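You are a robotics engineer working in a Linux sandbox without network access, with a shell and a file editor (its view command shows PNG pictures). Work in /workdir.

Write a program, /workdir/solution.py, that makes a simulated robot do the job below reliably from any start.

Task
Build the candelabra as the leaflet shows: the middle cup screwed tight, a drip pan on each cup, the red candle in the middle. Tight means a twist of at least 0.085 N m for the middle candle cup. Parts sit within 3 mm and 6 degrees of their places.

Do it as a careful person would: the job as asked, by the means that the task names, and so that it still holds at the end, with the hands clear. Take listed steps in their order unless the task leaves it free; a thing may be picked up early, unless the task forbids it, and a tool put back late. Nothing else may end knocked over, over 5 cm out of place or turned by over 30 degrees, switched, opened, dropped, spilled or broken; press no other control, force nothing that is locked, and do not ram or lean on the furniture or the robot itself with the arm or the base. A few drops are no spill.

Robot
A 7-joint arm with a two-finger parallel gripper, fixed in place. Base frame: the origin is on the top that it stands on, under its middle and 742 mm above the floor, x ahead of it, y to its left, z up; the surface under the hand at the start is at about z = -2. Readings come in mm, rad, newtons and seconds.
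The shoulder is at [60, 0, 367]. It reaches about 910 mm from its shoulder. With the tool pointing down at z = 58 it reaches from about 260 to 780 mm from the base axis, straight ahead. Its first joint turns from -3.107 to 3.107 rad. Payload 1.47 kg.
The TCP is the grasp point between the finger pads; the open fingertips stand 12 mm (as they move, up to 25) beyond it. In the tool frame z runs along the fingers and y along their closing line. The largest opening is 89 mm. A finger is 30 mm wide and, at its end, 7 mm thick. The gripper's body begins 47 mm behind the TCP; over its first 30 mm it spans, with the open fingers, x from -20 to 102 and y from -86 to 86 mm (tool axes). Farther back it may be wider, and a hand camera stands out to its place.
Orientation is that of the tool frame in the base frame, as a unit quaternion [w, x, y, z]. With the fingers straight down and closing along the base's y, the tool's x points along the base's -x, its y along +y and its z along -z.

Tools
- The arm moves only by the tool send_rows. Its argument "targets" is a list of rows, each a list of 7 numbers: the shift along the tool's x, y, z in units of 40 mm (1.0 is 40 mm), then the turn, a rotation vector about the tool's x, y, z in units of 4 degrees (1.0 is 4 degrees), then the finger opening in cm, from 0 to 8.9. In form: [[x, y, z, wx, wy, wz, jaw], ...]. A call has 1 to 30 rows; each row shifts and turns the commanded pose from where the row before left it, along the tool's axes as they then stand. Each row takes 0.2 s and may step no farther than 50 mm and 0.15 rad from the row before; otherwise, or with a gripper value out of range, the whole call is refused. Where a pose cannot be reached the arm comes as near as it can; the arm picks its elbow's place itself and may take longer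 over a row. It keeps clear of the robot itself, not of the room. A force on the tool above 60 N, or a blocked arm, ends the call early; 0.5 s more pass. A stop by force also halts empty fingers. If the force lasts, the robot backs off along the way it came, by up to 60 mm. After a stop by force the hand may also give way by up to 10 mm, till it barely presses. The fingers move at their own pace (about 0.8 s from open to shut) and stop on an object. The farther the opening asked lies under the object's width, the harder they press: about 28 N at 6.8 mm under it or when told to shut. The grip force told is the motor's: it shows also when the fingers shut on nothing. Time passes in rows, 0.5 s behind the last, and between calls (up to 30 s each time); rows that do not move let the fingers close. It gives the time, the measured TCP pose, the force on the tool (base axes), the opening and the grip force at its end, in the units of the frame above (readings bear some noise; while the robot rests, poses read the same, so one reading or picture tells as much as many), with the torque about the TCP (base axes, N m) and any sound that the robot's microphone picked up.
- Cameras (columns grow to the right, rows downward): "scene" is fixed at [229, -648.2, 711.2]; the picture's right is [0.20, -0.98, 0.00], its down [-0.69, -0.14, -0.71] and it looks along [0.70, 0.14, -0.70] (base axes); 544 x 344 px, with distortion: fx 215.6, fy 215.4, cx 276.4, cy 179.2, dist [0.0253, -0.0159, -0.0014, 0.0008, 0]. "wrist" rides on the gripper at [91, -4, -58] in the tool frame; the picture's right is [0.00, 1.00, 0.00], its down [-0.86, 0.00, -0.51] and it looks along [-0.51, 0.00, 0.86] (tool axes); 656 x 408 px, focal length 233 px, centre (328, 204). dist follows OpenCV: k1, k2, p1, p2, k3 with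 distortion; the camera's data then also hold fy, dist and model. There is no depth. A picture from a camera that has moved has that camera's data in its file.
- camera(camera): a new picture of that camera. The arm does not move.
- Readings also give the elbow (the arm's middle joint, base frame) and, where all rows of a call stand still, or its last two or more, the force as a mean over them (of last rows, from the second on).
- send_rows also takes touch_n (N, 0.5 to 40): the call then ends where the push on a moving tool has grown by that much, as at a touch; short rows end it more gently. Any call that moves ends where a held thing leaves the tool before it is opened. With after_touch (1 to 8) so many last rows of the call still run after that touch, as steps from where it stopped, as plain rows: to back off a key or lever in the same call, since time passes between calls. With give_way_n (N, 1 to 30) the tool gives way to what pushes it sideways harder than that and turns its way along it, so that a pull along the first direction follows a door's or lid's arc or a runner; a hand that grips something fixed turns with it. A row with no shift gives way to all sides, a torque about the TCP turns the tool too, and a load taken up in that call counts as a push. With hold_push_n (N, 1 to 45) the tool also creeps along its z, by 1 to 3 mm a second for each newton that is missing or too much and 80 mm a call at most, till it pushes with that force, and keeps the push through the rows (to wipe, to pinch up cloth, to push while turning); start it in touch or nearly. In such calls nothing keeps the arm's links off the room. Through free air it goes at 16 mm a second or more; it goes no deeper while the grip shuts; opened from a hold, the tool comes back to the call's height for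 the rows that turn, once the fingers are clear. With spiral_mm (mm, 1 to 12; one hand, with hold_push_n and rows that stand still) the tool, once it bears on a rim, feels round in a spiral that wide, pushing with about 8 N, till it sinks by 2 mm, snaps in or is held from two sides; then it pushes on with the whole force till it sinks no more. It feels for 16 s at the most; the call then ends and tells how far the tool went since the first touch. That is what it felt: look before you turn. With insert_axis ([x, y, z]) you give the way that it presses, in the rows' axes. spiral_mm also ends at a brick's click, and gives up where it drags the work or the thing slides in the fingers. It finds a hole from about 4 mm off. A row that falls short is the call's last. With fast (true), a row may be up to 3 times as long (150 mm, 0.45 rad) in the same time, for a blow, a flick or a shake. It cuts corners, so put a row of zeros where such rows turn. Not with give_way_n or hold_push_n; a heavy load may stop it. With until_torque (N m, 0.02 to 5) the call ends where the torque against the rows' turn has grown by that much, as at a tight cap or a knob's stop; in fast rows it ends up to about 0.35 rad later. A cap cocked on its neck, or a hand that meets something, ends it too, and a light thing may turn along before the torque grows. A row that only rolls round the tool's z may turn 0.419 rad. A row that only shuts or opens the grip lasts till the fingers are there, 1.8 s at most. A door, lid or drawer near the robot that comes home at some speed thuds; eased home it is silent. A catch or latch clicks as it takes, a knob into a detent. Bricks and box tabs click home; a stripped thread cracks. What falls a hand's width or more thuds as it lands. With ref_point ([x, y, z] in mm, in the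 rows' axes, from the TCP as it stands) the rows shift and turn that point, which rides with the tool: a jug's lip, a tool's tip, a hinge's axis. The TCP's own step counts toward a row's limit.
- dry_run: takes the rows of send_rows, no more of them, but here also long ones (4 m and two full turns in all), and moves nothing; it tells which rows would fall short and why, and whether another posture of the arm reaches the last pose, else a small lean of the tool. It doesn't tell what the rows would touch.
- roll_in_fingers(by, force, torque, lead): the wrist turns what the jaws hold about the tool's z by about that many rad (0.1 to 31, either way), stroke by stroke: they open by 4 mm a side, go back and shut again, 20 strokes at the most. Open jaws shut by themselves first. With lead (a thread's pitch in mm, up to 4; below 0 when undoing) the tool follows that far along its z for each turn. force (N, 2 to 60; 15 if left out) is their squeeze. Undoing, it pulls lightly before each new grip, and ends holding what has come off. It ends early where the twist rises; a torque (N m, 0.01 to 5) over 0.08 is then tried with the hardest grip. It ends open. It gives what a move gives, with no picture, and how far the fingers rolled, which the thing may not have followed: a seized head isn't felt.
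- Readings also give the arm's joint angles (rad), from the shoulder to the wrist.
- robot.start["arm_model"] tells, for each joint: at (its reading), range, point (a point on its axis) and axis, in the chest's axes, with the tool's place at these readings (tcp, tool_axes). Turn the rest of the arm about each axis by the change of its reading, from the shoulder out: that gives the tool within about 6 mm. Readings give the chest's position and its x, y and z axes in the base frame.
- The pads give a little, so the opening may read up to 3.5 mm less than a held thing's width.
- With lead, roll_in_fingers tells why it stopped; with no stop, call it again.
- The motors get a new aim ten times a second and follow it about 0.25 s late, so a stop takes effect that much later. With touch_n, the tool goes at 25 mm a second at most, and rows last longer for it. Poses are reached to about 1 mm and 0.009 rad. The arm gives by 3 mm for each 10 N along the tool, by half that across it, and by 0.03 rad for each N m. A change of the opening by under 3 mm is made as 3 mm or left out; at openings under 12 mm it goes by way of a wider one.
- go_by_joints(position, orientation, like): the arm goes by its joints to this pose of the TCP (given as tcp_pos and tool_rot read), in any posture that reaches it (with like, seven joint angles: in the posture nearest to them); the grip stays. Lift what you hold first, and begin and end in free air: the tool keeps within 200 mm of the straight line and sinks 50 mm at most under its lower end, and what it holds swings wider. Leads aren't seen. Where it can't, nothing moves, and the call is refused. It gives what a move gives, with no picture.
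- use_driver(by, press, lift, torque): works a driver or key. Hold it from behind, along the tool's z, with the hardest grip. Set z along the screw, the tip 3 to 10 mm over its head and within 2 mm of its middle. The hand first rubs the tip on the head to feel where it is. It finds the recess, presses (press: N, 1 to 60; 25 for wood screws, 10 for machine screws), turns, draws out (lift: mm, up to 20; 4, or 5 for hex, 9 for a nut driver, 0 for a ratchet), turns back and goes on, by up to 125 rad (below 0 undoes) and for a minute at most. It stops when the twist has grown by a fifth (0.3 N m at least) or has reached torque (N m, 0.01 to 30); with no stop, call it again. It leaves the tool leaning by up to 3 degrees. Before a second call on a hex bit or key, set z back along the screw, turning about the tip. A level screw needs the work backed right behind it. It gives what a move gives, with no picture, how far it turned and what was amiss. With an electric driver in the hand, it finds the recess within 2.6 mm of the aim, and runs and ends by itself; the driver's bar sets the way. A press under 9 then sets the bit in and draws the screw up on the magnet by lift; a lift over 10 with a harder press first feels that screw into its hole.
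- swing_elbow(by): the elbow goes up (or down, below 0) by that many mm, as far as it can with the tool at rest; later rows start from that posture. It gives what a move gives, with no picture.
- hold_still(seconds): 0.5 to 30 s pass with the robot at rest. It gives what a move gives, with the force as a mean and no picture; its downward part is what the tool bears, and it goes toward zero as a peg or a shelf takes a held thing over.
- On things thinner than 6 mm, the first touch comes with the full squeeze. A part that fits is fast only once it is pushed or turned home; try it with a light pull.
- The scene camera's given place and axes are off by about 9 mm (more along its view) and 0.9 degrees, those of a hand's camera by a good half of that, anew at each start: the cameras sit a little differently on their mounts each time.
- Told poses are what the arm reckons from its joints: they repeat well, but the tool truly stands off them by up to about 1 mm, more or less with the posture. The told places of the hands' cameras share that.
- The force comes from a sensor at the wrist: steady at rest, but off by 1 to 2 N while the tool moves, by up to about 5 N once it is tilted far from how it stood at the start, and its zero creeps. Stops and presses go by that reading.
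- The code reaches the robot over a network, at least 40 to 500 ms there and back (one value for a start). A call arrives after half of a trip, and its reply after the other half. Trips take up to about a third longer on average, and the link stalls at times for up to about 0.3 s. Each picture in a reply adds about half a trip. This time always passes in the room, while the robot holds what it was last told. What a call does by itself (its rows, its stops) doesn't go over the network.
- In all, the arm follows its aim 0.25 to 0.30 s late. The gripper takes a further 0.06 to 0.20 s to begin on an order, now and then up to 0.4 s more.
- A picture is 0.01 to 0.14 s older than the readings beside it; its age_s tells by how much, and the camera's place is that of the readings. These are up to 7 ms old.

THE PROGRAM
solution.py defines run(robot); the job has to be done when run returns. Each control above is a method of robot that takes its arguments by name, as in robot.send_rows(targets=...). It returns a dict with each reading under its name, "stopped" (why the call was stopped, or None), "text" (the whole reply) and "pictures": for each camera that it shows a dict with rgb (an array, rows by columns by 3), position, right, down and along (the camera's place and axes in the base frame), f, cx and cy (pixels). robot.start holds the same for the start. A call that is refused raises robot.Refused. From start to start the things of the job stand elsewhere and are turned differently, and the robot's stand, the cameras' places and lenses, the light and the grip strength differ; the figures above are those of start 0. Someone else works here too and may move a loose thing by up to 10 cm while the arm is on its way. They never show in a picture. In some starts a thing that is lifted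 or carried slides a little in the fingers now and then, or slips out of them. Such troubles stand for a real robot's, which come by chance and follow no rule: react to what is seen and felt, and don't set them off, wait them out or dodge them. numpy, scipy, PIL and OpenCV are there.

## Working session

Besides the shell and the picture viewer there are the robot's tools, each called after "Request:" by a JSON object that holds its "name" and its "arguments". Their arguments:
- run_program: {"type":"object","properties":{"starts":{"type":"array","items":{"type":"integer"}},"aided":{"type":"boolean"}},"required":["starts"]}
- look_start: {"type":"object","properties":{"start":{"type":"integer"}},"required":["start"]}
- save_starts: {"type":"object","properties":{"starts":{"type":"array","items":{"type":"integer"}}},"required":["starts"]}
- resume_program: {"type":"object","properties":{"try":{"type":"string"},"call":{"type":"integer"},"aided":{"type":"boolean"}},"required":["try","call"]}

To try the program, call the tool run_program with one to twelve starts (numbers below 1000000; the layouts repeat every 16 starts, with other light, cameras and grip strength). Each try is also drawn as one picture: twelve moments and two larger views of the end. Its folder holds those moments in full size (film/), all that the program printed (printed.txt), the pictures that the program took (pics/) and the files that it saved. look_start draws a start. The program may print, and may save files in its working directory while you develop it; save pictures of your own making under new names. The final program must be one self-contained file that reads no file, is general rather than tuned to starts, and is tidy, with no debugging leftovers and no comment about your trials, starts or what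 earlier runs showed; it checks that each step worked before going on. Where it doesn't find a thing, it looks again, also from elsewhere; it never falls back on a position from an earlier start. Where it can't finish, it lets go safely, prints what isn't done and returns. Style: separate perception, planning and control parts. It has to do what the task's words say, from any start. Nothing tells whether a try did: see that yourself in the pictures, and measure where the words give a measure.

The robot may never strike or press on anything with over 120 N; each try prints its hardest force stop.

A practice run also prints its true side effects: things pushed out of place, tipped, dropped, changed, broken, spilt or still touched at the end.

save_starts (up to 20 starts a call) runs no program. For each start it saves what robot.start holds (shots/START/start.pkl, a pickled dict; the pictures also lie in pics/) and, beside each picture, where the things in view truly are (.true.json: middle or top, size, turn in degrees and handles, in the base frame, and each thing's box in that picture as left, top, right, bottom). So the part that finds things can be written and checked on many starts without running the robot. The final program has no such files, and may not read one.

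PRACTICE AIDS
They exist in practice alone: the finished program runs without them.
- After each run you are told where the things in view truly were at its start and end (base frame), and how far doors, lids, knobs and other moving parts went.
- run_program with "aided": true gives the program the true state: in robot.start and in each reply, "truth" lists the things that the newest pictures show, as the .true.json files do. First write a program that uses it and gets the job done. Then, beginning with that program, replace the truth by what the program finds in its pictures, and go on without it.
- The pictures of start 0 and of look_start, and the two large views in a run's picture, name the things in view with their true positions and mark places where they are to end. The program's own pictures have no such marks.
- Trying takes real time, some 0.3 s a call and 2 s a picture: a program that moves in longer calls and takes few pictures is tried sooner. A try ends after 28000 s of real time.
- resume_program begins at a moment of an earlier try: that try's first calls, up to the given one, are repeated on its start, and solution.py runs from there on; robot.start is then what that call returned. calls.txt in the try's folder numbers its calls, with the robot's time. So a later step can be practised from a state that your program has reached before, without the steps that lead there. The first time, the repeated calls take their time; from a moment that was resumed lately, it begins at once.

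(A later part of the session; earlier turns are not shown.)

View /workdir/dev/a.png

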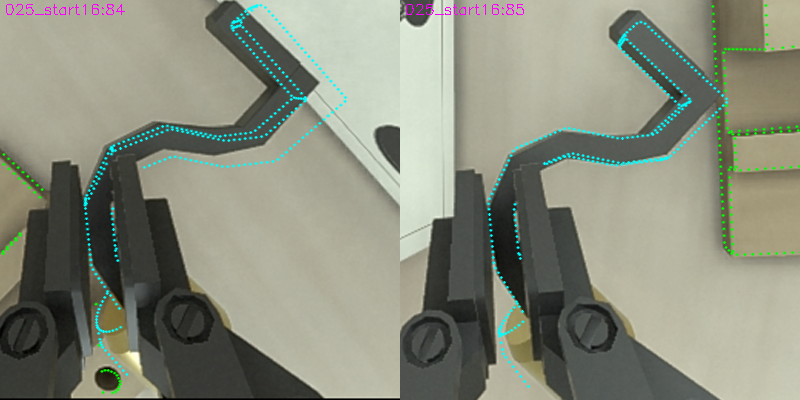

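```bash
cd /workdir && ls src dev && wc -l src/*.py && cat dev/build.sh
```

```text
dev:
a.png
b.png
ba.pkl
ba.py
ba2.pkl
ba2.py
base.py
build.sh
cal.pkl
data.py
dbg.py
debug.py
e1.py
e10.py
e2.py
e3.py
e4.py
e5.py
e6.py
e7.py
e8.py
e9.py
ed.py
fz.py
holdset.pkl
holdset.py
lay.png
lay.py
lg.sh
lib.py
m_scene0.png
m_scene1.png
m_wrist0.png
m_wrist1.png
mont.py
parts.pkl
sf2.py
sf3.py
sf4.py
shapefit.py
show.py
src_023
src_025
src_026
src_031
sum.py
t1.py
t10.py
t11.py
t12.py
t13.py
t14.py
t15.py
t16.py
t17.py
t18.py
t19.py
t2.py
t20.py
t21.py
t22.py
t23.py
t24.py
t25.py
t26.py
t27.py
t28.py
t29.py
t3.py
t30.py
t31.py
t32.py
t33.py
t4.py
t5.py
t6.py
t7.py
t8.py
t9.py
tools.py
tq.py
vv.py

src:
10_geometry.py
20_solids.py
22_parts.py
24_leaflet.py
30_view.py
32_calibration.py
34_search.py
36_scene.py
38_hold.py
40_kinematics.py
42_space.py
44_grasps.py
50_manipulator.py
52_observer.py
54_handler.py
56_builder.py
   122 src/10_geometry.py
   290 src/20_solids.py
   126 src/22_parts.py
    30 src/24_leaflet.py
   203 src/30_view.py
   100 src/32_calibration.py
   304 src/34_search.py
   184 src/36_scene.py
    63 src/38_hold.py
   111 src/40_kinematics.py
   151 src/42_space.py
   295 src/44_grasps.py
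   166 src/50_manipulator.py
   160 src/52_observer.py
   216 src/54_handler.py
   103 src/56_builder.py
  2624 total
#!/bin/bash
# usage: build.sh out [extra files]
out=$1; shift
cd /workdir; python3 - "$out" src/*.py "$@" <<'P'
import sys
open(sys.argv[1],'w').write('\n\n'.join(open(f).read() for f in sys.argv[2:]).replace('"""\n\n\nimport','"""\nimport'))
P
```

```bash
cd /workdir && cat src/50_manipulator.py
```

```text
# =====================================================================================
# Control
# =====================================================================================

class Setback(Exception):
    """A step did not work; it may on another try, after another look at this place."""

    def __init__(self, message, place=None):
        super().__init__(message)
        self.place = place


class Impasse(Exception):
    """The job cannot be finished."""


class Manipulator:
    """Moves the arm and the fingers, in true poses, and knows what they hold."""

    GUARD = 4.0

    def __init__(self, robot, planner, calibration):
        self.robot, self.planner, self.calibration = robot, planner, calibration
        self.kinematics = planner.kinematics
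        self.jaw, self.hold = 89.0, None
        self.take(robot.start)

    def take(self, reading, aim=None):
        """Takes in a reading; true if the move ran to its end."""
        self.reading = reading
        self.joints, self.opening = np.array(reading["joint angles"]), reading["gripper_width"]
        self.force, self.twist = np.array(reading["ft_force"]), reading["torque"][2]
        self.told = told_tool(reading)
        self.told_aim = aim if aim is not None and np.less(gap(aim, self.told), (4, 0.03)).all() else self.told
        if self.hold and self.opening < self.hold.width - 5:
            name, self.hold = self.hold.part.shape.name, None
            raise Setback(f"the {name} left the fingers", self.told[:3, 3])
        return not reading.get("stopped")

    @property
    def correction(self):
        return self.calibration.correction(self.joints[None])[0]

    @property
    def tool(self):
        return self.correction @ self.told

    @property
    def aim(self):
        return self.correction @ self.told_aim

    @property
    def held(self):
        return self.hold.body(self.tool)

    @property
    def balls(self):
        hand = hand_balls(round(self.opening))
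        return np.vstack([hand, body_balls(self.hold.part)]) if self.hold else hand

    def tool_for(self, pose):
        """Where the tool has to be for the held part to have this pose."""
        return pose @ inverse(self.hold.part.pose)

    def send(self, poses, **options):
        """Sends told poses as rows; after a stop the aim is the point of their line that the tool got to."""
        line = np.concatenate([[self.told_aim], poses])
        steps = inverse(line[:-1]) @ poses
        rows = np.c_[steps[:, :3, 3] / 40, np.degrees(rotvec_of(steps)) / 4, np.full(len(steps), self.jaw / 10)]
        reading = self.robot.send_rows(targets=rows.tolist(), **options)
        if not reading.get("stopped"):
            return self.take(reading, poses[-1]) and gap(poses[-1], self.told)[0] < 4
        passed = np.concatenate([line_path(a, b, 0.25) for a, b in zip(line, poses)])
        return self.take(reading, passed[norm(passed[:, :3, 3] - reading["tcp_pos"], axis=1).argmin()])

    def follow(self, poses, **options):
        """Goes through the poses, one in each row; false if it was stopped on the way."""
        poses = inverse(self.correction) @ poses
        return all(self.send(poses[first:first + 30], **options) for first in range(0, len(poses), 30))

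    def move(self, pose, step=15.0, **options):
        return self.follow(line_path(self.aim, pose, step), **options)

    def move_by(self, offset, step=15.0, **options):
        return self.move(shift(offset) @ self.aim, step, **options)

    def rest(self):
        """Lets the tool settle; it then stands within half a step of the controller from its aim."""
        reading = self.robot.hold_still(seconds=0.5)
        lag = inverse(told_tool(reading)) @ self.told_aim
        self.take(reading, told_tool(reading) @ shift(lag[:3, 3].clip(-0.5, 0.5)) @ turn(rotvec_of(lag).clip(-0.0045, 0.0045)))

    def set_jaw(self, opening):
        self.jaw = float(np.clip(opening, 0, 89))
        self.follow(self.aim[None])

    def twist_by(self, angle):
        """Turns the tool about its own axis."""
        self.follow(self.aim @ turn(np.outer(np.linspace(0, angle, 2 + int(abs(angle) / 0.13))[1:], Z)))

    def roll(self, lead, torque):
        """Turns what is between the fingers along a thread (back, if the lead is negative); an open hand first winds up.

        Returns how far along the thread that should have taken it, and why it was stopped, if it was.
        """
        if not self.hold:
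            self.twist_by(-np.sign(lead) - self.joints[6])
        self.hold = None
        reading = self.robot.roll_in_fingers(by=15 if lead > 0 else -15, force=20, torque=torque, lead=float(lead))
        self.take(reading)
        return reading["fingers rolled"] * lead / (2 * np.pi), reading["stopped"] or ""

    def swing_to(self, joints):
        """Goes straight through joint space; false if it was stopped."""
        legs = int(np.ceil(abs(joints - self.joints)[:4].max() / 1.1 + 1e-9))
        for posture in np.linspace(self.joints, joints, legs + 1)[1:]:
            pose = self.kinematics.forward(posture[None])[0]
            x, y, z, w = Rotation.from_matrix(pose[:3, :3]).as_quat().tolist()
            try:
                arrived = self.take(self.robot.go_by_joints(position=pose[:3, 3].tolist(), orientation=[w, x, y, z],
                                                            like=posture.tolist()))
            except self.robot.Refused:
                arrived = self.follow(self.kinematics.forward(self.kinematics.between(self.joints, posture)))
            if not arrived:
                return False
        return True

    def travel(self, postures):
        """Goes to the first of these postures to which there is a way: briskly above all things, then gently down."""
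        space, floor = self.planner.space(), self.planner.scene.skyline
        for goal in postures[:6]:
            if route := space.route(self.joints, goal, self.balls, floor):
                break
        else:
            raise Setback("there is no free way for the arm")
        if not all(self.swing_to(posture) for posture in route if posture is not self.joints):
            raise Setback("the arm was stopped on its way", self.told[:3, 3])
        if route[1] is not goal:
            above = self.aim
            if not self.follow(self.kinematics.forward(self.kinematics.between(route[1], goal)[1:]), touch_n=self.GUARD):
                self.planner.shunned.append(self.kinematics.forward(goal[None])[0])
                self.move(above)
                raise Setback("the hand met something", above[:3, 3])

    def climb(self, level):
        """Takes the whole hand up above this level."""
        posture = self.planner.space().climb(self.joints, self.balls, level)
        if posture is None or not self.swing_to(posture):
            self.move_by(max(level + 30 - self.tool[2, 3], 0) * Z, 10, touch_n=2 * self.GUARD)

    def travel_to(self, pose, way):
        """Goes to the far end of a straight way that leads away from this pose."""
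        near, _ = self.kinematics.solve(pose[None])
        far, reached = self.kinematics.solve(shift(way) @ pose[None], near)
        try:
            self.travel(far[reached])
        except Setback:
            self.planner.shunned.append(pose)
            raise

    def view(self):
        self.rest()
        view = View(self.robot.camera(camera="wrist")["pictures"]["wrist"], self.joints, self.opening)
        self.calibration.told_mounts.append(inverse(self.told) @ view.told)
        self.calibration.place(view)
        return view
```

```bash
cd /workdir && cat src/52_observer.py src/54_handler.py src/56_builder.py
```

```text
class Observer:
    """Takes the camera to where it is needed and keeps the scene up to date."""

    SURVEY_HEIGHT = 400.0

    def __init__(self, arm):
        self.arm, self.planner, self.scene = arm, arm.planner, arm.planner.scene
        self.kinematics, self.calibration = arm.kinematics, arm.calibration
        self.table_colour = None
        self.survey_views, self.hints = [], []

    def view(self):
        """A picture from where the arm stands; it also shows how a held part sits."""
        view, hold = self.arm.view(), self.arm.hold
        if self.table_colour is not None:
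            view.set_table_colour(self.table_colour)
        if hold:
            hold.follow(view, self.scene.near(view.tool[:3, 3]))
            view.hand.append(hold.body(view.tool))
        return view

    def look(self, point, earlier=(), nearest=170):
        """A view of the point from another side than these, past the fingers and what they hold."""
        arm, eyes = self.arm, [view.eye for view in earlier]
        sight = self.calibration.mount @ turn(rad(18 if arm.hold else 8 if arm.opening < 80 else 0) * X)
        arm.travel(self.planner.viewpoints(point, sight, arm.balls, arm.joints, eyes, nearest))
        return self.view()

    def look_round(self, point, count, nearest):
        views = []
        for _ in range(count):
            views.append(self.look(point, views, nearest))
        return views

    def rise(self):
        """Takes the hand up above all things on the table, and away from the robot's own column."""
        position = self.arm.tool[:3, 3]
        outward = max(330 - self.kinematics.radius(position), 0) * heading(self.kinematics.azimuth(position))
        up = max(self.SURVEY_HEIGHT - position[2], 0) * Z
        self.arm.move_by(0.2 * outward + 0.3 * up, 30)
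        self.arm.move_by(0.8 * outward + 0.7 * up, 30)

    def ring(self, radius, lean, azimuths, rolls):
        """Views from high above the table, on an arc round the robot."""
        views = []
        for azimuth, roll in zip(rad(azimuths), itertools.cycle(rad(rolls))):
            position = self.kinematics.shoulder * [1, 1, 0] + radius * heading(azimuth) + self.SURVEY_HEIGHT * Z
            pose = shift(position) @ leaning(azimuth, rad(lean), roll)
            if not self.arm.swing_to(self.kinematics.solve(pose[None])[0][0]):
                break
            views.append(self.view())
        return views

    def overview(self, azimuths):
        return self.ring(420, 8, azimuths, (-15, 15)) + self.ring(630, 28, azimuths[::-1], (50, -50))

    def survey(self):
        """Finds the foot, the parts and all that is in the way."""
        scene, views = self.scene, self.survey_views
        self.rise()
        for azimuths in (np.linspace(-60, 80, 6), np.linspace(-110, 110, 8), np.linspace(-160, 160, 9)):
            views += self.overview(azimuths)
            self.calibration.solve(views)
            scene.screens = [STAND, *find_leaflets(self.calibration.feature_points(views), views)]
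            scene.foot = find_foot(views, scene.screens)
            if scene.foot:
                break
        else:
            raise Impasse("the foot is nowhere to be seen")
        self.table_colour = table_colour_round(scene.foot, views)
        for view in views:
            view.set_table_colour(self.table_colour)
        scene.rack = find_rack(views, scene.foot, scene.screens)
        self.hints = scene.search(views, scene.foot.position, 500)
        scene.clutter = find_clutter(views, scene.foot, scene.screens, scene.bodies(scene.screens))
        scene.mark_tabletop()

    def find_work(self):
        for nearest in (360, 440):
            if self.scene.find_work(self.look_round(self.scene.foot.position, 3, nearest)):
                return
        raise Setback("the candelabra is no longer to be found")

    def watch_work(self, height, count, nearest=170):
        """So many close views of the candelabra that all show it in the same place."""
        for _ in range(4):
            views = []
            while len(views) < count and (not views or self.scene.follow_work(views[-1:])):
                views.append(self.look(self.scene.foot.point(height * Z), views, nearest))
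            if len(views) == count and self.scene.follow_work(views[-1:]):
                return views
            self.find_work()
        raise Setback("the candelabra does not stay in place")

    def measure_work(self):
        """Measures the candelabra in close views, which at first also sharpen the calibration."""
        views = self.watch_work(0.8 * STEM_TOP, 6, 160)
        if self.survey_views:
            self.calibration.solve(self.survey_views + views)
            self.survey_views = []
        self.scene.measure_work(views)

    def inspect(self, part):
        """The part as two close views show it."""
        place, views = part.middle, []
        for prior in (leeway((5, 5, 1), 2), leeway(3, 5)):
            views.append(self.look(part.middle, views))
            part = self.scene.update(part, views, prior)
            if not part:
                raise Setback("a part is not where it was", place)
        return part

    def review(self, place):
        """Looks at what has changed round this place."""
        scene = self.scene
        views = self.look_round(np.r_[place[:2], scene.table + 20], 4, 280)
        if scene.follow_work(views):
            scene.forget_moved(views)
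            scene.search(views, place, 260)
            scene.adopt_seated()

    def search(self):
        """Looks for missing parts: closely at a spot that could not be made out, or else all over the table again."""
        scene = self.scene
        self.hints = [spot for spot in self.hints if not scene.explains(spot)]
        if self.hints:
            spot = self.hints[0]
            self.hints = [other for other in self.hints[:8] if norm(other - spot) > 100]
            self.review(spot)
            return
        self.arm.climb(self.SURVEY_HEIGHT - 50)
        middle = np.degrees(self.kinematics.azimuth(scene.foot.position)) + self.planner.random.uniform(-12, 12)
        views = self.overview(middle + np.linspace(-80, 80, 7))
        if scene.follow_work(views):
            scene.forget_moved(views)
            self.hints = scene.search(views, scene.foot.position, 650)

    def confirm(self, seat):
        """Checks from two or more sides that a part sits in its seat; if it does not, it counts as loose again."""
        scene, views = self.scene, []
        place = scene.mounted[seat].middle
        while len(views) < 4:
            views.append(self.look(place, views))
            if not (scene.follow_work(views[-1:]) and scene.follow_seat(seat, views)):
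                return
            part = scene.part_over(seat, views) if len(views) > 1 else None
            if part and scene.misfit(seat, part) < 0.6 + 0.15 * len(views):
                scene.mounted[seat] = part
                scene.unchecked.remove(seat)
                return
        scene.dismount(seat, part)
        raise Setback(f"the {seat.name} does not sit in its place", None if part else place)

    def inspect_work(self):
        """Looks the finished candelabra over, and notes the pans and candles that need a closer look."""
        scene, views = self.scene, self.watch_work(STUD_TOP, 4, 260)
        for seat in (seat for seat in SEATS if seat.shape in (PAN, *CANDLES)):
            part = scene.follow_seat(seat, views) and scene.part_over(seat, views)
            if not part or scene.misfit(seat, part) > 1.2:
                scene.unchecked.append(seat)
def ring_of_nudges(radius, count):
    """Sideways shifts all round, those along the part's x axis first."""
    return list(shift(radius * heading(np.array(sorted(wrap(np.arange(count) * 2 * np.pi / count), key=abs)))))


class Handler:
    """The things that the hand does with a part."""

    LIGHT, GENTLE, FIRM, SNAGGED = 1.5, 2.8, 6.0, 11.0
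    SQUEEZE = 9.0
    SHIFTS = ring_of_nudges(1.2, 6) + ring_of_nudges(2.5, 8)
    TWISTS = list(turn(np.outer(rad([3, -3, 6, -6, 9, -9]), Z)))
    WIGGLES = [*turn(rad(2) * np.array([Y, -Y, X, -X, Z, -Z])), *ring_of_nudges(0.8, 4)]

    def __init__(self, observer):
        self.observer, self.arm = observer, observer.arm
        self.planner, self.scene = observer.planner, observer.scene
        self.last_put_down = None

    def grasp(self, part, pick):
        """Takes the part and lifts it clear."""
        arm, scene = self.arm, self.scene
        tool, manner = pick.pose @ pick.grasp, pick.manner
        way = open_way(tool, manner.way, manner.lengthwise)
        width = part.scale * pick.grip.width
        arm.set_jaw(width + manner.room)
        arm.travel_to(tool, way)
        try:
            for share in (0.5, 0):
                if not scene.still_there(part, [self.observer.view()]):
                    raise Setback(f"the {part.shape.name} was moved", part.middle)
                if not arm.move(shift(share * way) @ tool, 4, touch_n=arm.GUARD):
                    raise Setback("the hand met something", part.middle)
            arm.set_jaw(width - self.SQUEEZE)
            if not -4 < arm.opening - width < 3:
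                arm.set_jaw(width + manner.room)
                raise Setback(f"the fingers missed the {part.shape.name}", part.middle)
        except Setback:
            self.planner.shunned.append(tool)
            arm.move(shift(way) @ tool, 10)
            raise
        scene.replace(part, None)
        arm.hold = Hold(part.at(inverse(arm.tool) @ pick.pose), pick.grip)
        if not arm.move_by(manner.way, 4, touch_n=self.SNAGGED):
            self.planner.shunned.append(tool)
            arm.move(tool, 4, touch_n=2 * self.SNAGGED)
            self.release(scene.replace(None, part), width, Planner.HOVER)
            raise Setback(f"the {part.shape.name} does not come free", part.middle)
        self.observer.view()

    def release(self, part, width, height):
        """Opens the fingers and takes them off a part that they hold at this width."""
        self.arm.hold = None
        self.arm.set_jaw(width + FINGER_ROOM)
        self.arm.move_by(self.planner.way_off(part, self.arm.tool, width, height), 10)

    def height_over(self, pose):
        return self.arm.held.position[2] - pose[2, 3]

    def hover(self, pose, height, most_lean):
        """Brings the held part to this height over a pose, unless it was seen to lean by more than so much."""
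        arm, name = self.arm, self.arm.held.shape.name
        tool = shift(height * Z) @ arm.tool_for(pose)
        if gap(tool, arm.tool)[1] > rad(22) or angle_between(arm.held.axis, pose[:3, 2]) > most_lean:
            raise Setback(f"the {name} has turned in the fingers")
        if not arm.move(tool, 5, touch_n=self.GENTLE):
            raise Setback(f"the {name} met something above its place", pose[:3, 3])

    def lower(self, pose, gates, force, below=10):
        """Lowers the held part to a pose, slowly near these heights, until it bears; returns its height."""
        heights = [self.height_over(pose)]
        while heights[-1] > -below:
            clear = min(abs(heights[-1] - gate + 1) for gate in [*gates, 0])
            heights.append(heights[-1] - np.clip((clear - 3) / 2, 0.6, 3))
        self.arm.follow(shift(np.outer(heights, Z)) @ self.arm.tool_for(pose), touch_n=force)
        return self.height_over(pose)

    def put_down(self):
        """Sets the held part down at a free place on the table."""
        arm = self.arm
        pose = self.planner.resting_place(arm.hold, arm.tool, arm.joints)
        if pose is None:
            raise Setback(f"there is no room to put the {arm.held.shape.name} down")
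        arm.travel_to(arm.tool_for(pose), Planner.HOVER * Z)
        self.observer.view()
        self.hover(pose, Planner.HOVER - 5, rad(12))
        height = self.lower(pose, [], self.LIGHT, 20)
        if height < -19 or height > 8 and arm.hold.certain:
            self.planner.shunned.append(arm.tool_for(pose))
            arm.move(shift(Planner.HOVER * Z) @ arm.tool_for(pose))
            raise Setback("the part did not come to bear on the table", pose[:3, 3])
        self.last_put_down = self.scene.replace(None, arm.held)
        self.release(arm.held, arm.hold.width, Planner.HOVER)

    def line_up(self, seat, spin, height):
        """Looks at the seat and at the held part, and brings the part to this height over it; returns its goal."""
        if not self.scene.follow_seat(seat, [self.observer.view()]):
            raise Setback("the candelabra is not where it was")
        if not self.arm.hold.certain:
            raise Setback(f"the {seat.shape.name} cannot be made out between the fingers")
        pose = self.scene.seat_pose(seat) @ spin
        self.hover(pose, height, rad(5))
        return pose

    def slide_on(self, pose, gates, home):
        """Lowers the part until it is home or on a rim; where it binds, gives way to the side and wiggles it.

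        An arm is pushed but gently until its tenon is well inside the socket, or it would swivel in the fingers.
        """
        hanging, delicate = self.arm.force, self.arm.held.shape is ARM
        allowed = (0, 2, 4) if delicate else (1, 3, 7)
        height, pushes = self.lower(pose, gates, self.LIGHT), 0
        for wiggle in [np.eye(4)] * 3 + self.WIGGLES:
            on_rim, shallow = any(abs(height - gates - 1) < 2.1), any(abs(height - gates + 1.5) < 4.6)
            if height < home or pushes >= allowed[0 if on_rim else 1 if shallow else 2]:
                break
            sideways = (self.arm.force - hanging) * [1, 1, 0]
            pose = shift(0.6 * unit(sideways) * (norm(sideways) > 0.9)) @ pose
            before, height = height, self.lower(pose @ wiggle, gates, self.GENTLE if shallow and delicate else self.FIRM)
            pushes = pushes + 1 if before - height < 3 else 0
        return height

    def feel_in(self, seat, spin):
        """Lowers the held part into its seat; where it catches on a rim, lifts it and tries again close by."""
        arm, gates = self.arm, self.scene.foot.scale * np.array(seat.gates)
        height, home = gates[0], gates[0] - 4 if seat.shape is CUP else 1.8
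        unseen_slide = 5.0 * (seat.shape in CANDLES)
        self.line_up(seat, spin, height + 10)
        for nudge in [np.eye(4)] * 2 + self.TWISTS * (seat.shape is HUB) + self.SHIFTS:
            pose = self.line_up(seat, spin @ nudge, height + 3)
            height = self.slide_on(pose, gates, home)
            if height < home + unseen_slide:
                in_place = self.scene.follow_work([self.observer.view()])
                if not (in_place and arm.hold.certain and -9 < self.height_over(pose) < home + unseen_slide + 1.5):
                    raise Setback(f"the {seat.shape.name} does not bear on its seat")
                return
            gates += 0.5 * (height + 0.3 - gates) * (abs(height - gates - 1) < 2.1)
            height = min(gates[gates > height - 1], default=height)
            arm.move_by((height + 3 - self.height_over(pose)) * Z, 5)
        raise Setback(f"the {seat.name} does not go in")

    def tighten(self, width):
        """Turns the cup on degree by degree, measuring the twist at rest.

        True once that is twice what is asked, or has long stayed above what is asked, as when the foot turns along.
        """
        arm, twists = self.arm, np.zeros(36)
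        arm.rest()
        slack = arm.twist
        arm.set_jaw(width - self.SQUEEZE)
        for step in range(len(twists)):
            arm.twist_by(rad(1))
            twists[step] = arm.twist - slack
            if tight := twists[step] >= 2 * TIGHT or (twists >= 1.15 * TIGHT).sum() >= 18:
                break
        arm.set_jaw(width + FINGER_ROOM)
        return tight

    def screwed_home(self, seat, to_go):
        """Whether the cup is down on the collar, by a look and by the way that the turns made leave to go."""
        scene, views = self.scene, [self.observer.view()]
        scene.follow_work(views)
        cup = scene.part_over(seat, views, 0.5)
        scene.work_lost = True
        return (scene.misfit(seat, cup) if cup else 1.5) < (2 if to_go < 2.5 else 1)

    def screw(self, seat):
        """Runs the held cup down its thread and tightens it. If it does not come home, it is taken off again."""
        arm, scene = self.arm, self.scene
        hold, lead, to_go = arm.hold, scene.foot.scale * THREAD_PITCH, self.height_over(scene.seat_pose(seat))
        scene.work_lost = True
        for _ in range(6):
            advance, stop = arm.roll(lead, 1.25 * TIGHT)
            arm.set_jaw(hold.width + FINGER_ROOM)
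            to_go -= advance
            if (stop or to_go < 0) and self.tighten(hold.width):
                if self.screwed_home(seat, to_go):
                    return
                break
        for _ in range(5):
            if "come off" in arm.roll(-lead, 5 * TIGHT)[1]:
                arm.set_jaw(hold.width - self.SQUEEZE)
                arm.hold = hold
                raise Setback("the middle cup did not screw home")
            arm.set_jaw(hold.width + FINGER_ROOM)
        raise Impasse("the middle cup can neither be screwed home nor taken off again")

    def insert(self, seats):
        """Puts the held part into one of the seats and lets go; false if none of them can be reached.

        A part that does not go in is lifted off again, unless it sticks fast; then it is left there to be looked at.
        """
        arm, scene, goals = self.arm, self.scene, self.planner.seat_goals(seats)
        cost, goal, spin = self.planner.placing(arm.hold, goals, arm.joints)
        if not np.isfinite(cost):
            return False
        seat, hold = seats[goal], arm.hold
        arm.travel_to(arm.tool_for(scene.seat_pose(seat) @ spin), goals.height * Z)
        above = arm.aim
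        try:
            self.feel_in(seat, spin)
            if seat.shape is CUP:
                self.screw(seat)
        except Setback:
            self.planner.shunned.append(stuck := arm.aim)
            if arm.move_by((above - stuck)[2, 3] * Z, 5, touch_n=self.SNAGGED) or not arm.hold:
                raise
            arm.move(stuck, 4, touch_n=2 * self.SNAGGED)
            if seat.shape is CUP:
                self.screw(seat)
        part = hold.part.at(scene.seat_pose(seat) @ spin)
        self.release(part, hold.width, goals.height)
        scene.mounted[seat] = part
        if seat.shape is not CUP:
            scene.unchecked.append(seat)
        return True
class Builder:
    """Decides what is to be done next, until the candelabra is built."""

    PATIENCE = 45

    def __init__(self, robot):
        kinematics = Kinematics(robot.start)
        self.scene = Scene()
        self.planner = Planner(kinematics, self.scene)
        self.arm = Manipulator(robot, self.planner, Calibration(kinematics))
        self.observer = Observer(self.arm)
        self.handler = Handler(self.observer)
        self.doubts, self.fetches, self.insertions_left = [], 0, 0
        self.clearings, self.inspected, self.reported = Counter(), False, set()

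    def fetch(self, parts, seats):
        """Takes one of the parts, the most hemmed in first, to put it into one of the seats or else aside."""
        parts = sorted(parts, key=self.planner.room_beside_arms)
        part = self.handler.last_put_down if self.handler.last_put_down in parts else parts[self.fetches // 2 % len(parts)]
        self.fetches, self.inspected = self.fetches + 1, False
        part = self.observer.inspect(part)
        part = self.scene.replace(part, self.planner.squared_up(part))
        pick = self.planner.choose_pick(part, seats, self.fetches)
        if not pick:
            raise Setback(f"there is no way to take the {part.shape.name}")
        self.insertions_left = 3 if pick.goals.seats else 0
        self.handler.grasp(part, pick)

    def deliver(self, seats):
        """Puts the held part into a seat or, failing that, down on the table."""
        self.insertions_left -= 1
        ready = self.insertions_left >= 0 and self.arm.hold.certain and self.arm.held.shape is seats[0].shape
        if not (ready and self.handler.insert(seats)):
            self.handler.put_down()

    def advance(self):
        """Does the next thing that is due; false if there is none."""
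        scene, observer, seats = self.scene, self.observer, self.scene.open_seats()
        if scene.work_lost:
            observer.find_work()
        elif self.doubts:
            observer.review(self.doubts.pop())
        elif scene.unchecked:
            observer.confirm(scene.unchecked[0])
        elif not seats:
            if self.inspected:
                return False
            observer.inspect_work()
            self.inspected = True
        elif not scene.work_measured:
            observer.measure_work()
        elif self.arm.hold:
            self.deliver(seats)
        elif scene.missing() and observer.hints or not scene.lying(seats[0].shape):
            observer.search()
        elif self.clearings[seats[0].shape] < 8 and (in_the_way := self.planner.under_arms(seats[0].shape)):
            self.clearings[seats[0].shape] += 1
            self.fetch(in_the_way, [])
            self.fetches = 0
        else:
            self.fetch(scene.lying(seats[0].shape), seats)
        return True

    def attempt(self, step):
        """Takes a step; after a setback, says so and notes where to look again. Returns what the step does, else true."""
        try:
            return step()
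        except (Setback, self.arm.robot.Refused) as setback:
            if str(setback) not in self.reported:
                print(f"Trying again: {setback}.")
            self.reported.add(str(setback))
            if (place := getattr(setback, "place", None)) is not None:
                self.doubts.append(place)
            return True

    def build(self):
        self.observer.survey()
        most, idle = 0, 0
        while self.attempt(self.advance):
            idle += 1
            if len(self.scene.mounted) > most and not self.scene.unchecked:
                most, idle, self.fetches, self.reported = len(self.scene.mounted), 0, 0, set()
            if idle > self.PATIENCE:
                raise Impasse("too many tries have failed")

    def withdraw(self):
        """Sets down what the hand still holds and takes the hand clear."""
        for _ in range(4):
            if self.arm.hold:
                self.attempt(self.handler.put_down)
        self.attempt(lambda: self.arm.climb(self.scene.skyline + 120))


def run(robot):
    builder = Builder(robot)
    try:
        builder.build()
        print("The candelabra is built, and each part was seen to sit in its place.")
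    except (Impasse, robot.Refused) as trouble:
        undone = [seat.name for seat in SEATS if seat not in builder.scene.mounted or seat in builder.scene.unchecked]
        print(f"Stopped: {trouble}. Not done: {', '.join(undone) or 'the last inspection'}.")
    if builder.scene.foot:
        builder.withdraw()
```

```bash
cd /workdir && cat dev/t33.py dev/debug.py dev/vv.py
```

```text
from tools import *
lib.log=lambda *a:0
ims=[]
for n in (244,245,246,247,148,149):
    v,S,h,T=undump(f'/workdir/runs/031_start46/v/{n}.pkl')
    seat=[s for s in SEATS if s.name=='drip pan on the middle cup'][0];p=S.mounted[seat];oth=S.near(p.middle,[p])
    A=Agreement(p,[v],oth);print(n,A.share,A.seen,show(p),[t for t in T if norm(p.middle-t['centre'])<20 and 'pan' in t['name']][0]['centre'])
    c=v.project(p.middle);k=200/60;M=np.c_[np.eye(2)*k,np.array([200,200])-k*c]
    im=cv2.warpAffine((255*(v.rgb[:,:,::-1]/255.)**.75).astype(np.uint8),M,(400,400),flags=cv2.INTER_CUBIC)
    for q in Outline(v,p,oth).pixels: cv2.circle(im,tuple(((q*k+M[:,2])*16).astype(int)),12,(0,255,0),-1,cv2.LINE_AA,4)
    ims.append(im)
sheet(ims,3)
# ---------------- development hooks ----------------
import pickle, time, os, sys, traceback, io
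np.set_printoptions(suppress=True, linewidth=200, precision=2)
_LOG = None
def log(*a):
    global _LOG
    _LOG = _LOG or open('log.txt', 'w')
    print(f'[{D.calls}]', *a, file=_LOG, flush=True)
class D:
    calls = 0; truth = []; views = 0; t0 = time.time(); last = None
_STATIC = [FOOT, COLUMN, HUB, ARM, COLLAR, CUP, PAN, *CANDLES, BLOCK, RACK, LEAFLET, STAND, *SEATS]
_STATIC += [g for s in _STATIC[:9] for g in s.grips]
class _P(pickle.Pickler):
    def persistent_id(s, o):
        if isinstance(o, Spy): return 'robot'
        if isinstance(o, (Shape, Seat, Body, Grip)):
            for i, x in enumerate(_STATIC):
                if x is o: return str(i)
    def reducer_override(s, o):
        if type(o).__name__ in globals() and globals()[type(o).__name__] is type(o) and type(o).__module__ == Body.__module__:
            d = {k: v for k, v in vars(o).items() if k not in ('image', 'colours', 'clear', 'features', 'surface', 'distance_table')}
            if 'known_grasps' in d: d['known_grasps'] = {}
            return eval, (f'__new_{type(o).__name__}',), d
        return NotImplemented
class _U(pickle.Unpickler):
    robot = None
    def persistent_load(s, i): return s.robot if i == 'robot' else _STATIC[int(i)]
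    def find_class(s, m, n):
        if n == 'eval': return lambda name: object.__new__(globals()[name[6:]])
        return super().find_class(m, n)
def dump(o, f):
    with open(f, 'wb') as h: _P(h).dump(o)
def undump(f, robot=None):
    u = _U(open(f, 'rb')); u.robot = robot; return u.load()
class Spy:
    def __init__(s, r): s.r = r; s.start = r.start; s.Refused = r.Refused; D.truth = r.start.get('truth', [])
    def __getattr__(s, n):
        def f(**k):
            try: o = getattr(s.r, n)(**k)
            except s.Refused as e: log('REFUSED', n, e); raise
            D.calls += 1
            if n == 'camera': D.truth = o.get('truth', []); return o
            x = ''
            if n == 'go_by_joints': x = f"dq={abs(np.array(k['like']) - o['joint angles']).max():.2f} dp={norm(np.array(k['position']) - o['tcp_pos']):.1f}"
            elif n == 'send_rows': x = f"n={len(k['targets'])} sum={np.sum(k['targets'], 0)[:3] * 40} { {a: b for a, b in k.items() if a != 'targets'} or ''}"
            elif n != 'hold_still': x = str(k)
            extra = {a: b for a, b in o.items() if a[:4] not in ('join', 'mean', 'stop') and a not in ('stopped', 'text', 'clock', 'tcp_pos', 'tool_rot', 'ft_force', 'torque', 'gripper_width', 'gripper_force', 'joint angles', 'elbow', 'pictures', 'truth', 'chest position', 'chest axes')}
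            log('   ', n[:4], x, f"t={o['clock']:.0f} p={np.array(o['tcp_pos'])} F={np.array(o['ft_force'])} w={o['gripper_width']} Tz={o['torque'][2]}", (o['stopped'] or '').replace('the force on the tool changed by as much as was asked; the commanded pose now lies on the row', 'TOUCH')[:150], extra or '', o['text'] if n == 'roll_in_fingers' or 'spiral_mm' in k else '')
            return o
        return f
def vs_truth(b):
    if not D.truth: return ''
    t = min(D.truth, key=lambda t: norm(b.middle - t['centre']))
    return f"| {t['name']} err={b.middle - t['centre']} tilt={t['tilt']} yaw={t['yaw']}" if norm(b.middle - t['centre']) < 30 else ''
def show(o):
    if isinstance(o, Body): return f"<{o.shape.name} {o.middle} s={o.scale:.3f} tilt={np.degrees(angle_between(o.axis, Z)):.1f} yaw={np.degrees(yaw_of(o.pose[:3, 0])):.1f} {vs_truth(o)}>"
    if isinstance(o, Seat): return o.name
    if isinstance(o, View): return f'v{o.number}'
    if isinstance(o, Goals): return f'goals{len(o.poses)}'
    if isinstance(o, Pick): return f"Pick(cost={o.cost:.1f} grip={o.grip.place[:3, 3]} at={o.grasp[:3, 3]} z={o.grasp[:3, 2]} x={o.grasp[:3, 0]} way={o.manner.way} room={o.manner.room} {o.manner.lengthwise} {'seat' if o.goals.seats else 'table'})"
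    if isinstance(o, (list, tuple)): return '[' + ' '.join(map(show, o)) + ']'
    if isinstance(o, np.ndarray) and o.shape == (4, 4): return f'P{o[:3, 3]}'
    if isinstance(o, np.ndarray) and o.size > 8: return '~'
    if isinstance(o, float): return f'{o:.2f}'
    return str(o)
def trace(cls, *names, after=None, args=True):
    for n in names:
        if not hasattr(cls, n): continue
        def w(s, *a, _f=getattr(cls, n), _n=n, **k):
            t = time.process_time()
            try: r = _f(s, *a, **k)
            except Setback as e: log(_n, 'SETBACK', e); raise
            t = time.process_time() - t
            log(_n, show(a) if args else '', '->', show(r), after(s, *a) if after else '', f'cpu={t:.1f}' if t > 1 else '')
            return r
        setattr(cls, n, w)
def _view(s, _f=Observer.view):
    v = _f(s); v.number = D.views; D.views += 1; D.last = v
    os.makedirs('v', exist_ok=True); dump((v, s.scene, s.arm.hold, D.truth), f'v/{v.number}.pkl'); log('view', v.number)
    return v
Observer.view = _view
trace(Scene, 'update', 'find_work', 'forget_moved')
trace(Scene, 'search', after=lambda s, *a: f'missing={[x.name for x in s.missing()]}', args=False)
trace(Scene, 'follow_work', 'measure_work', after=lambda s, *a: show(s.foot))
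trace(Scene, 'follow_seat', after=lambda s, seat, *a: show(s.seat_pose(seat)))
def _over(s, seat, views, *a, _f=Scene.part_over):
    p = _f(s, seat, views, *a)
    if p:
        q = p.at(s.seat_pose(seat)); log('SEAT', seat.name, len(views), f'share={Agreement(p, views, s.near(p.middle, [s.mounted.get(seat)])).share:.2f} misfit={s.misfit(seat, p):.2f} off={(p.middle - q.middle) @ q.pose[:3, :3]} deg={np.degrees(angle_between(p.axis, q.axis)):.1f}', vs_truth(p))
    else: log('SEAT', seat.name, len(views), None)
    return p
Scene.part_over = _over
def _follow(s, v, *a, _f=Hold.follow):
    p = s.part.pose; r = _f(s, v, *a); log('hold', show(r), f'seen={Agreement(s.body(v.tool), [v], *a).seen:.0f}', 'moved', (s.part.pose - p)[:3, 3], 'deg', np.degrees(rotvec_of(s.part.pose @ inverse(p))), show(s.body(v.tool))); return r
Hold.follow = _follow
trace(Planner, 'pick', args=False)
trace(Handler, 'grasp', 'release', 'put_down', 'insert', 'screw', 'tighten', 'run_down', args=False)
trace(Handler, 'lower', after=lambda s, pose, g, f, *a: f'at {f} N dev={((s.arm.held.position - pose[:3, 3]) * [1, 1, 0] @ pose[:3, :3])[:2]} rel={((s.arm.held.position - s.scene.foot.position) * [1, 1, 0] @ pose[:3, :3])[:2]}', args=False)
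trace(Observer, 'review', 'search', 'find_work', 'confirm', args=False)
trace(Builder, 'fetch', 'deliver', args=False)
def _advance(s, _f=Builder.advance):
    log('=== advance', show(s.scene.open_seats()[:1]), f'real={time.time() - D.t0:.0f} cpu={time.process_time():.0f}'); keep, s.observer.survey_views = s.observer.survey_views, []
    dump(s, f'v/state{D.calls}.pkl'); s.observer.survey_views = keep
    return _f(s)
Builder.advance = _advance
_run = run
def run(robot):
    try: _run(Spy(robot))
    except Exception as e: log(traceback.format_exc()); print('CRASH', repr(e))
def resume(robot, path):
    r = Spy(robot); b = undump(path, r); b.observer.survey = lambda: None
    b.observer.survey = int; b.arm.rest(); return b
import sys;sys.path.insert(0,'/workdir/dev')
from tools import *
# usage: vv.py run:view[,view..] ... [-z half]  draws the model over logged views
ims=[];args=sys.argv[1:];half=None;raw='-r' in args
if raw: args.remove('-r')
if '-z' in args: i=args.index('-z');half=float(args[i+1]);del args[i:i+2]
for a in args:
    r,ns=a.split(':')
    for n in ns.split(','):
        v,S,h,T=undump(f'/workdir/runs/{r}/v/{n}.pkl')
        hand=v.hand[:1];bs=[b for b in S.bodies(S.screens)]+([h.body(v.tool)] if h else []);v.hand=hand
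        if half:
            c=v.project(h.body(v.tool).middle) if h else v.centre;size=(400,400);k=200/half
        else: c=v.centre;size=(984,612);k=1.5
        M=np.c_[np.eye(2)*k,np.array(size)/2-k*c]
        im=cv2.warpAffine((255*(v.rgb[:,:,::-1]/255.)**.75).astype(np.uint8),M,size,flags=cv2.INTER_CUBIC)
        for b in ([] if raw else bs):
            o=Outline(v,b,[x for x in bs if x is not b and norm(x.middle-b.middle)<200])
            for p in o.pixels: cv2.circle(im,tuple(((p*k+M[:,2])*16).astype(int)),12,(255,255,0) if h and b is bs[-1] else (0,255,0),-1,cv2.LINE_AA,4)
        cv2.putText(im,f'{r}:{n}',(4,14),0,.5,(255,0,255),1);ims.append(im)
sheet(ims,min(len(ims),3 if half else 2))
```

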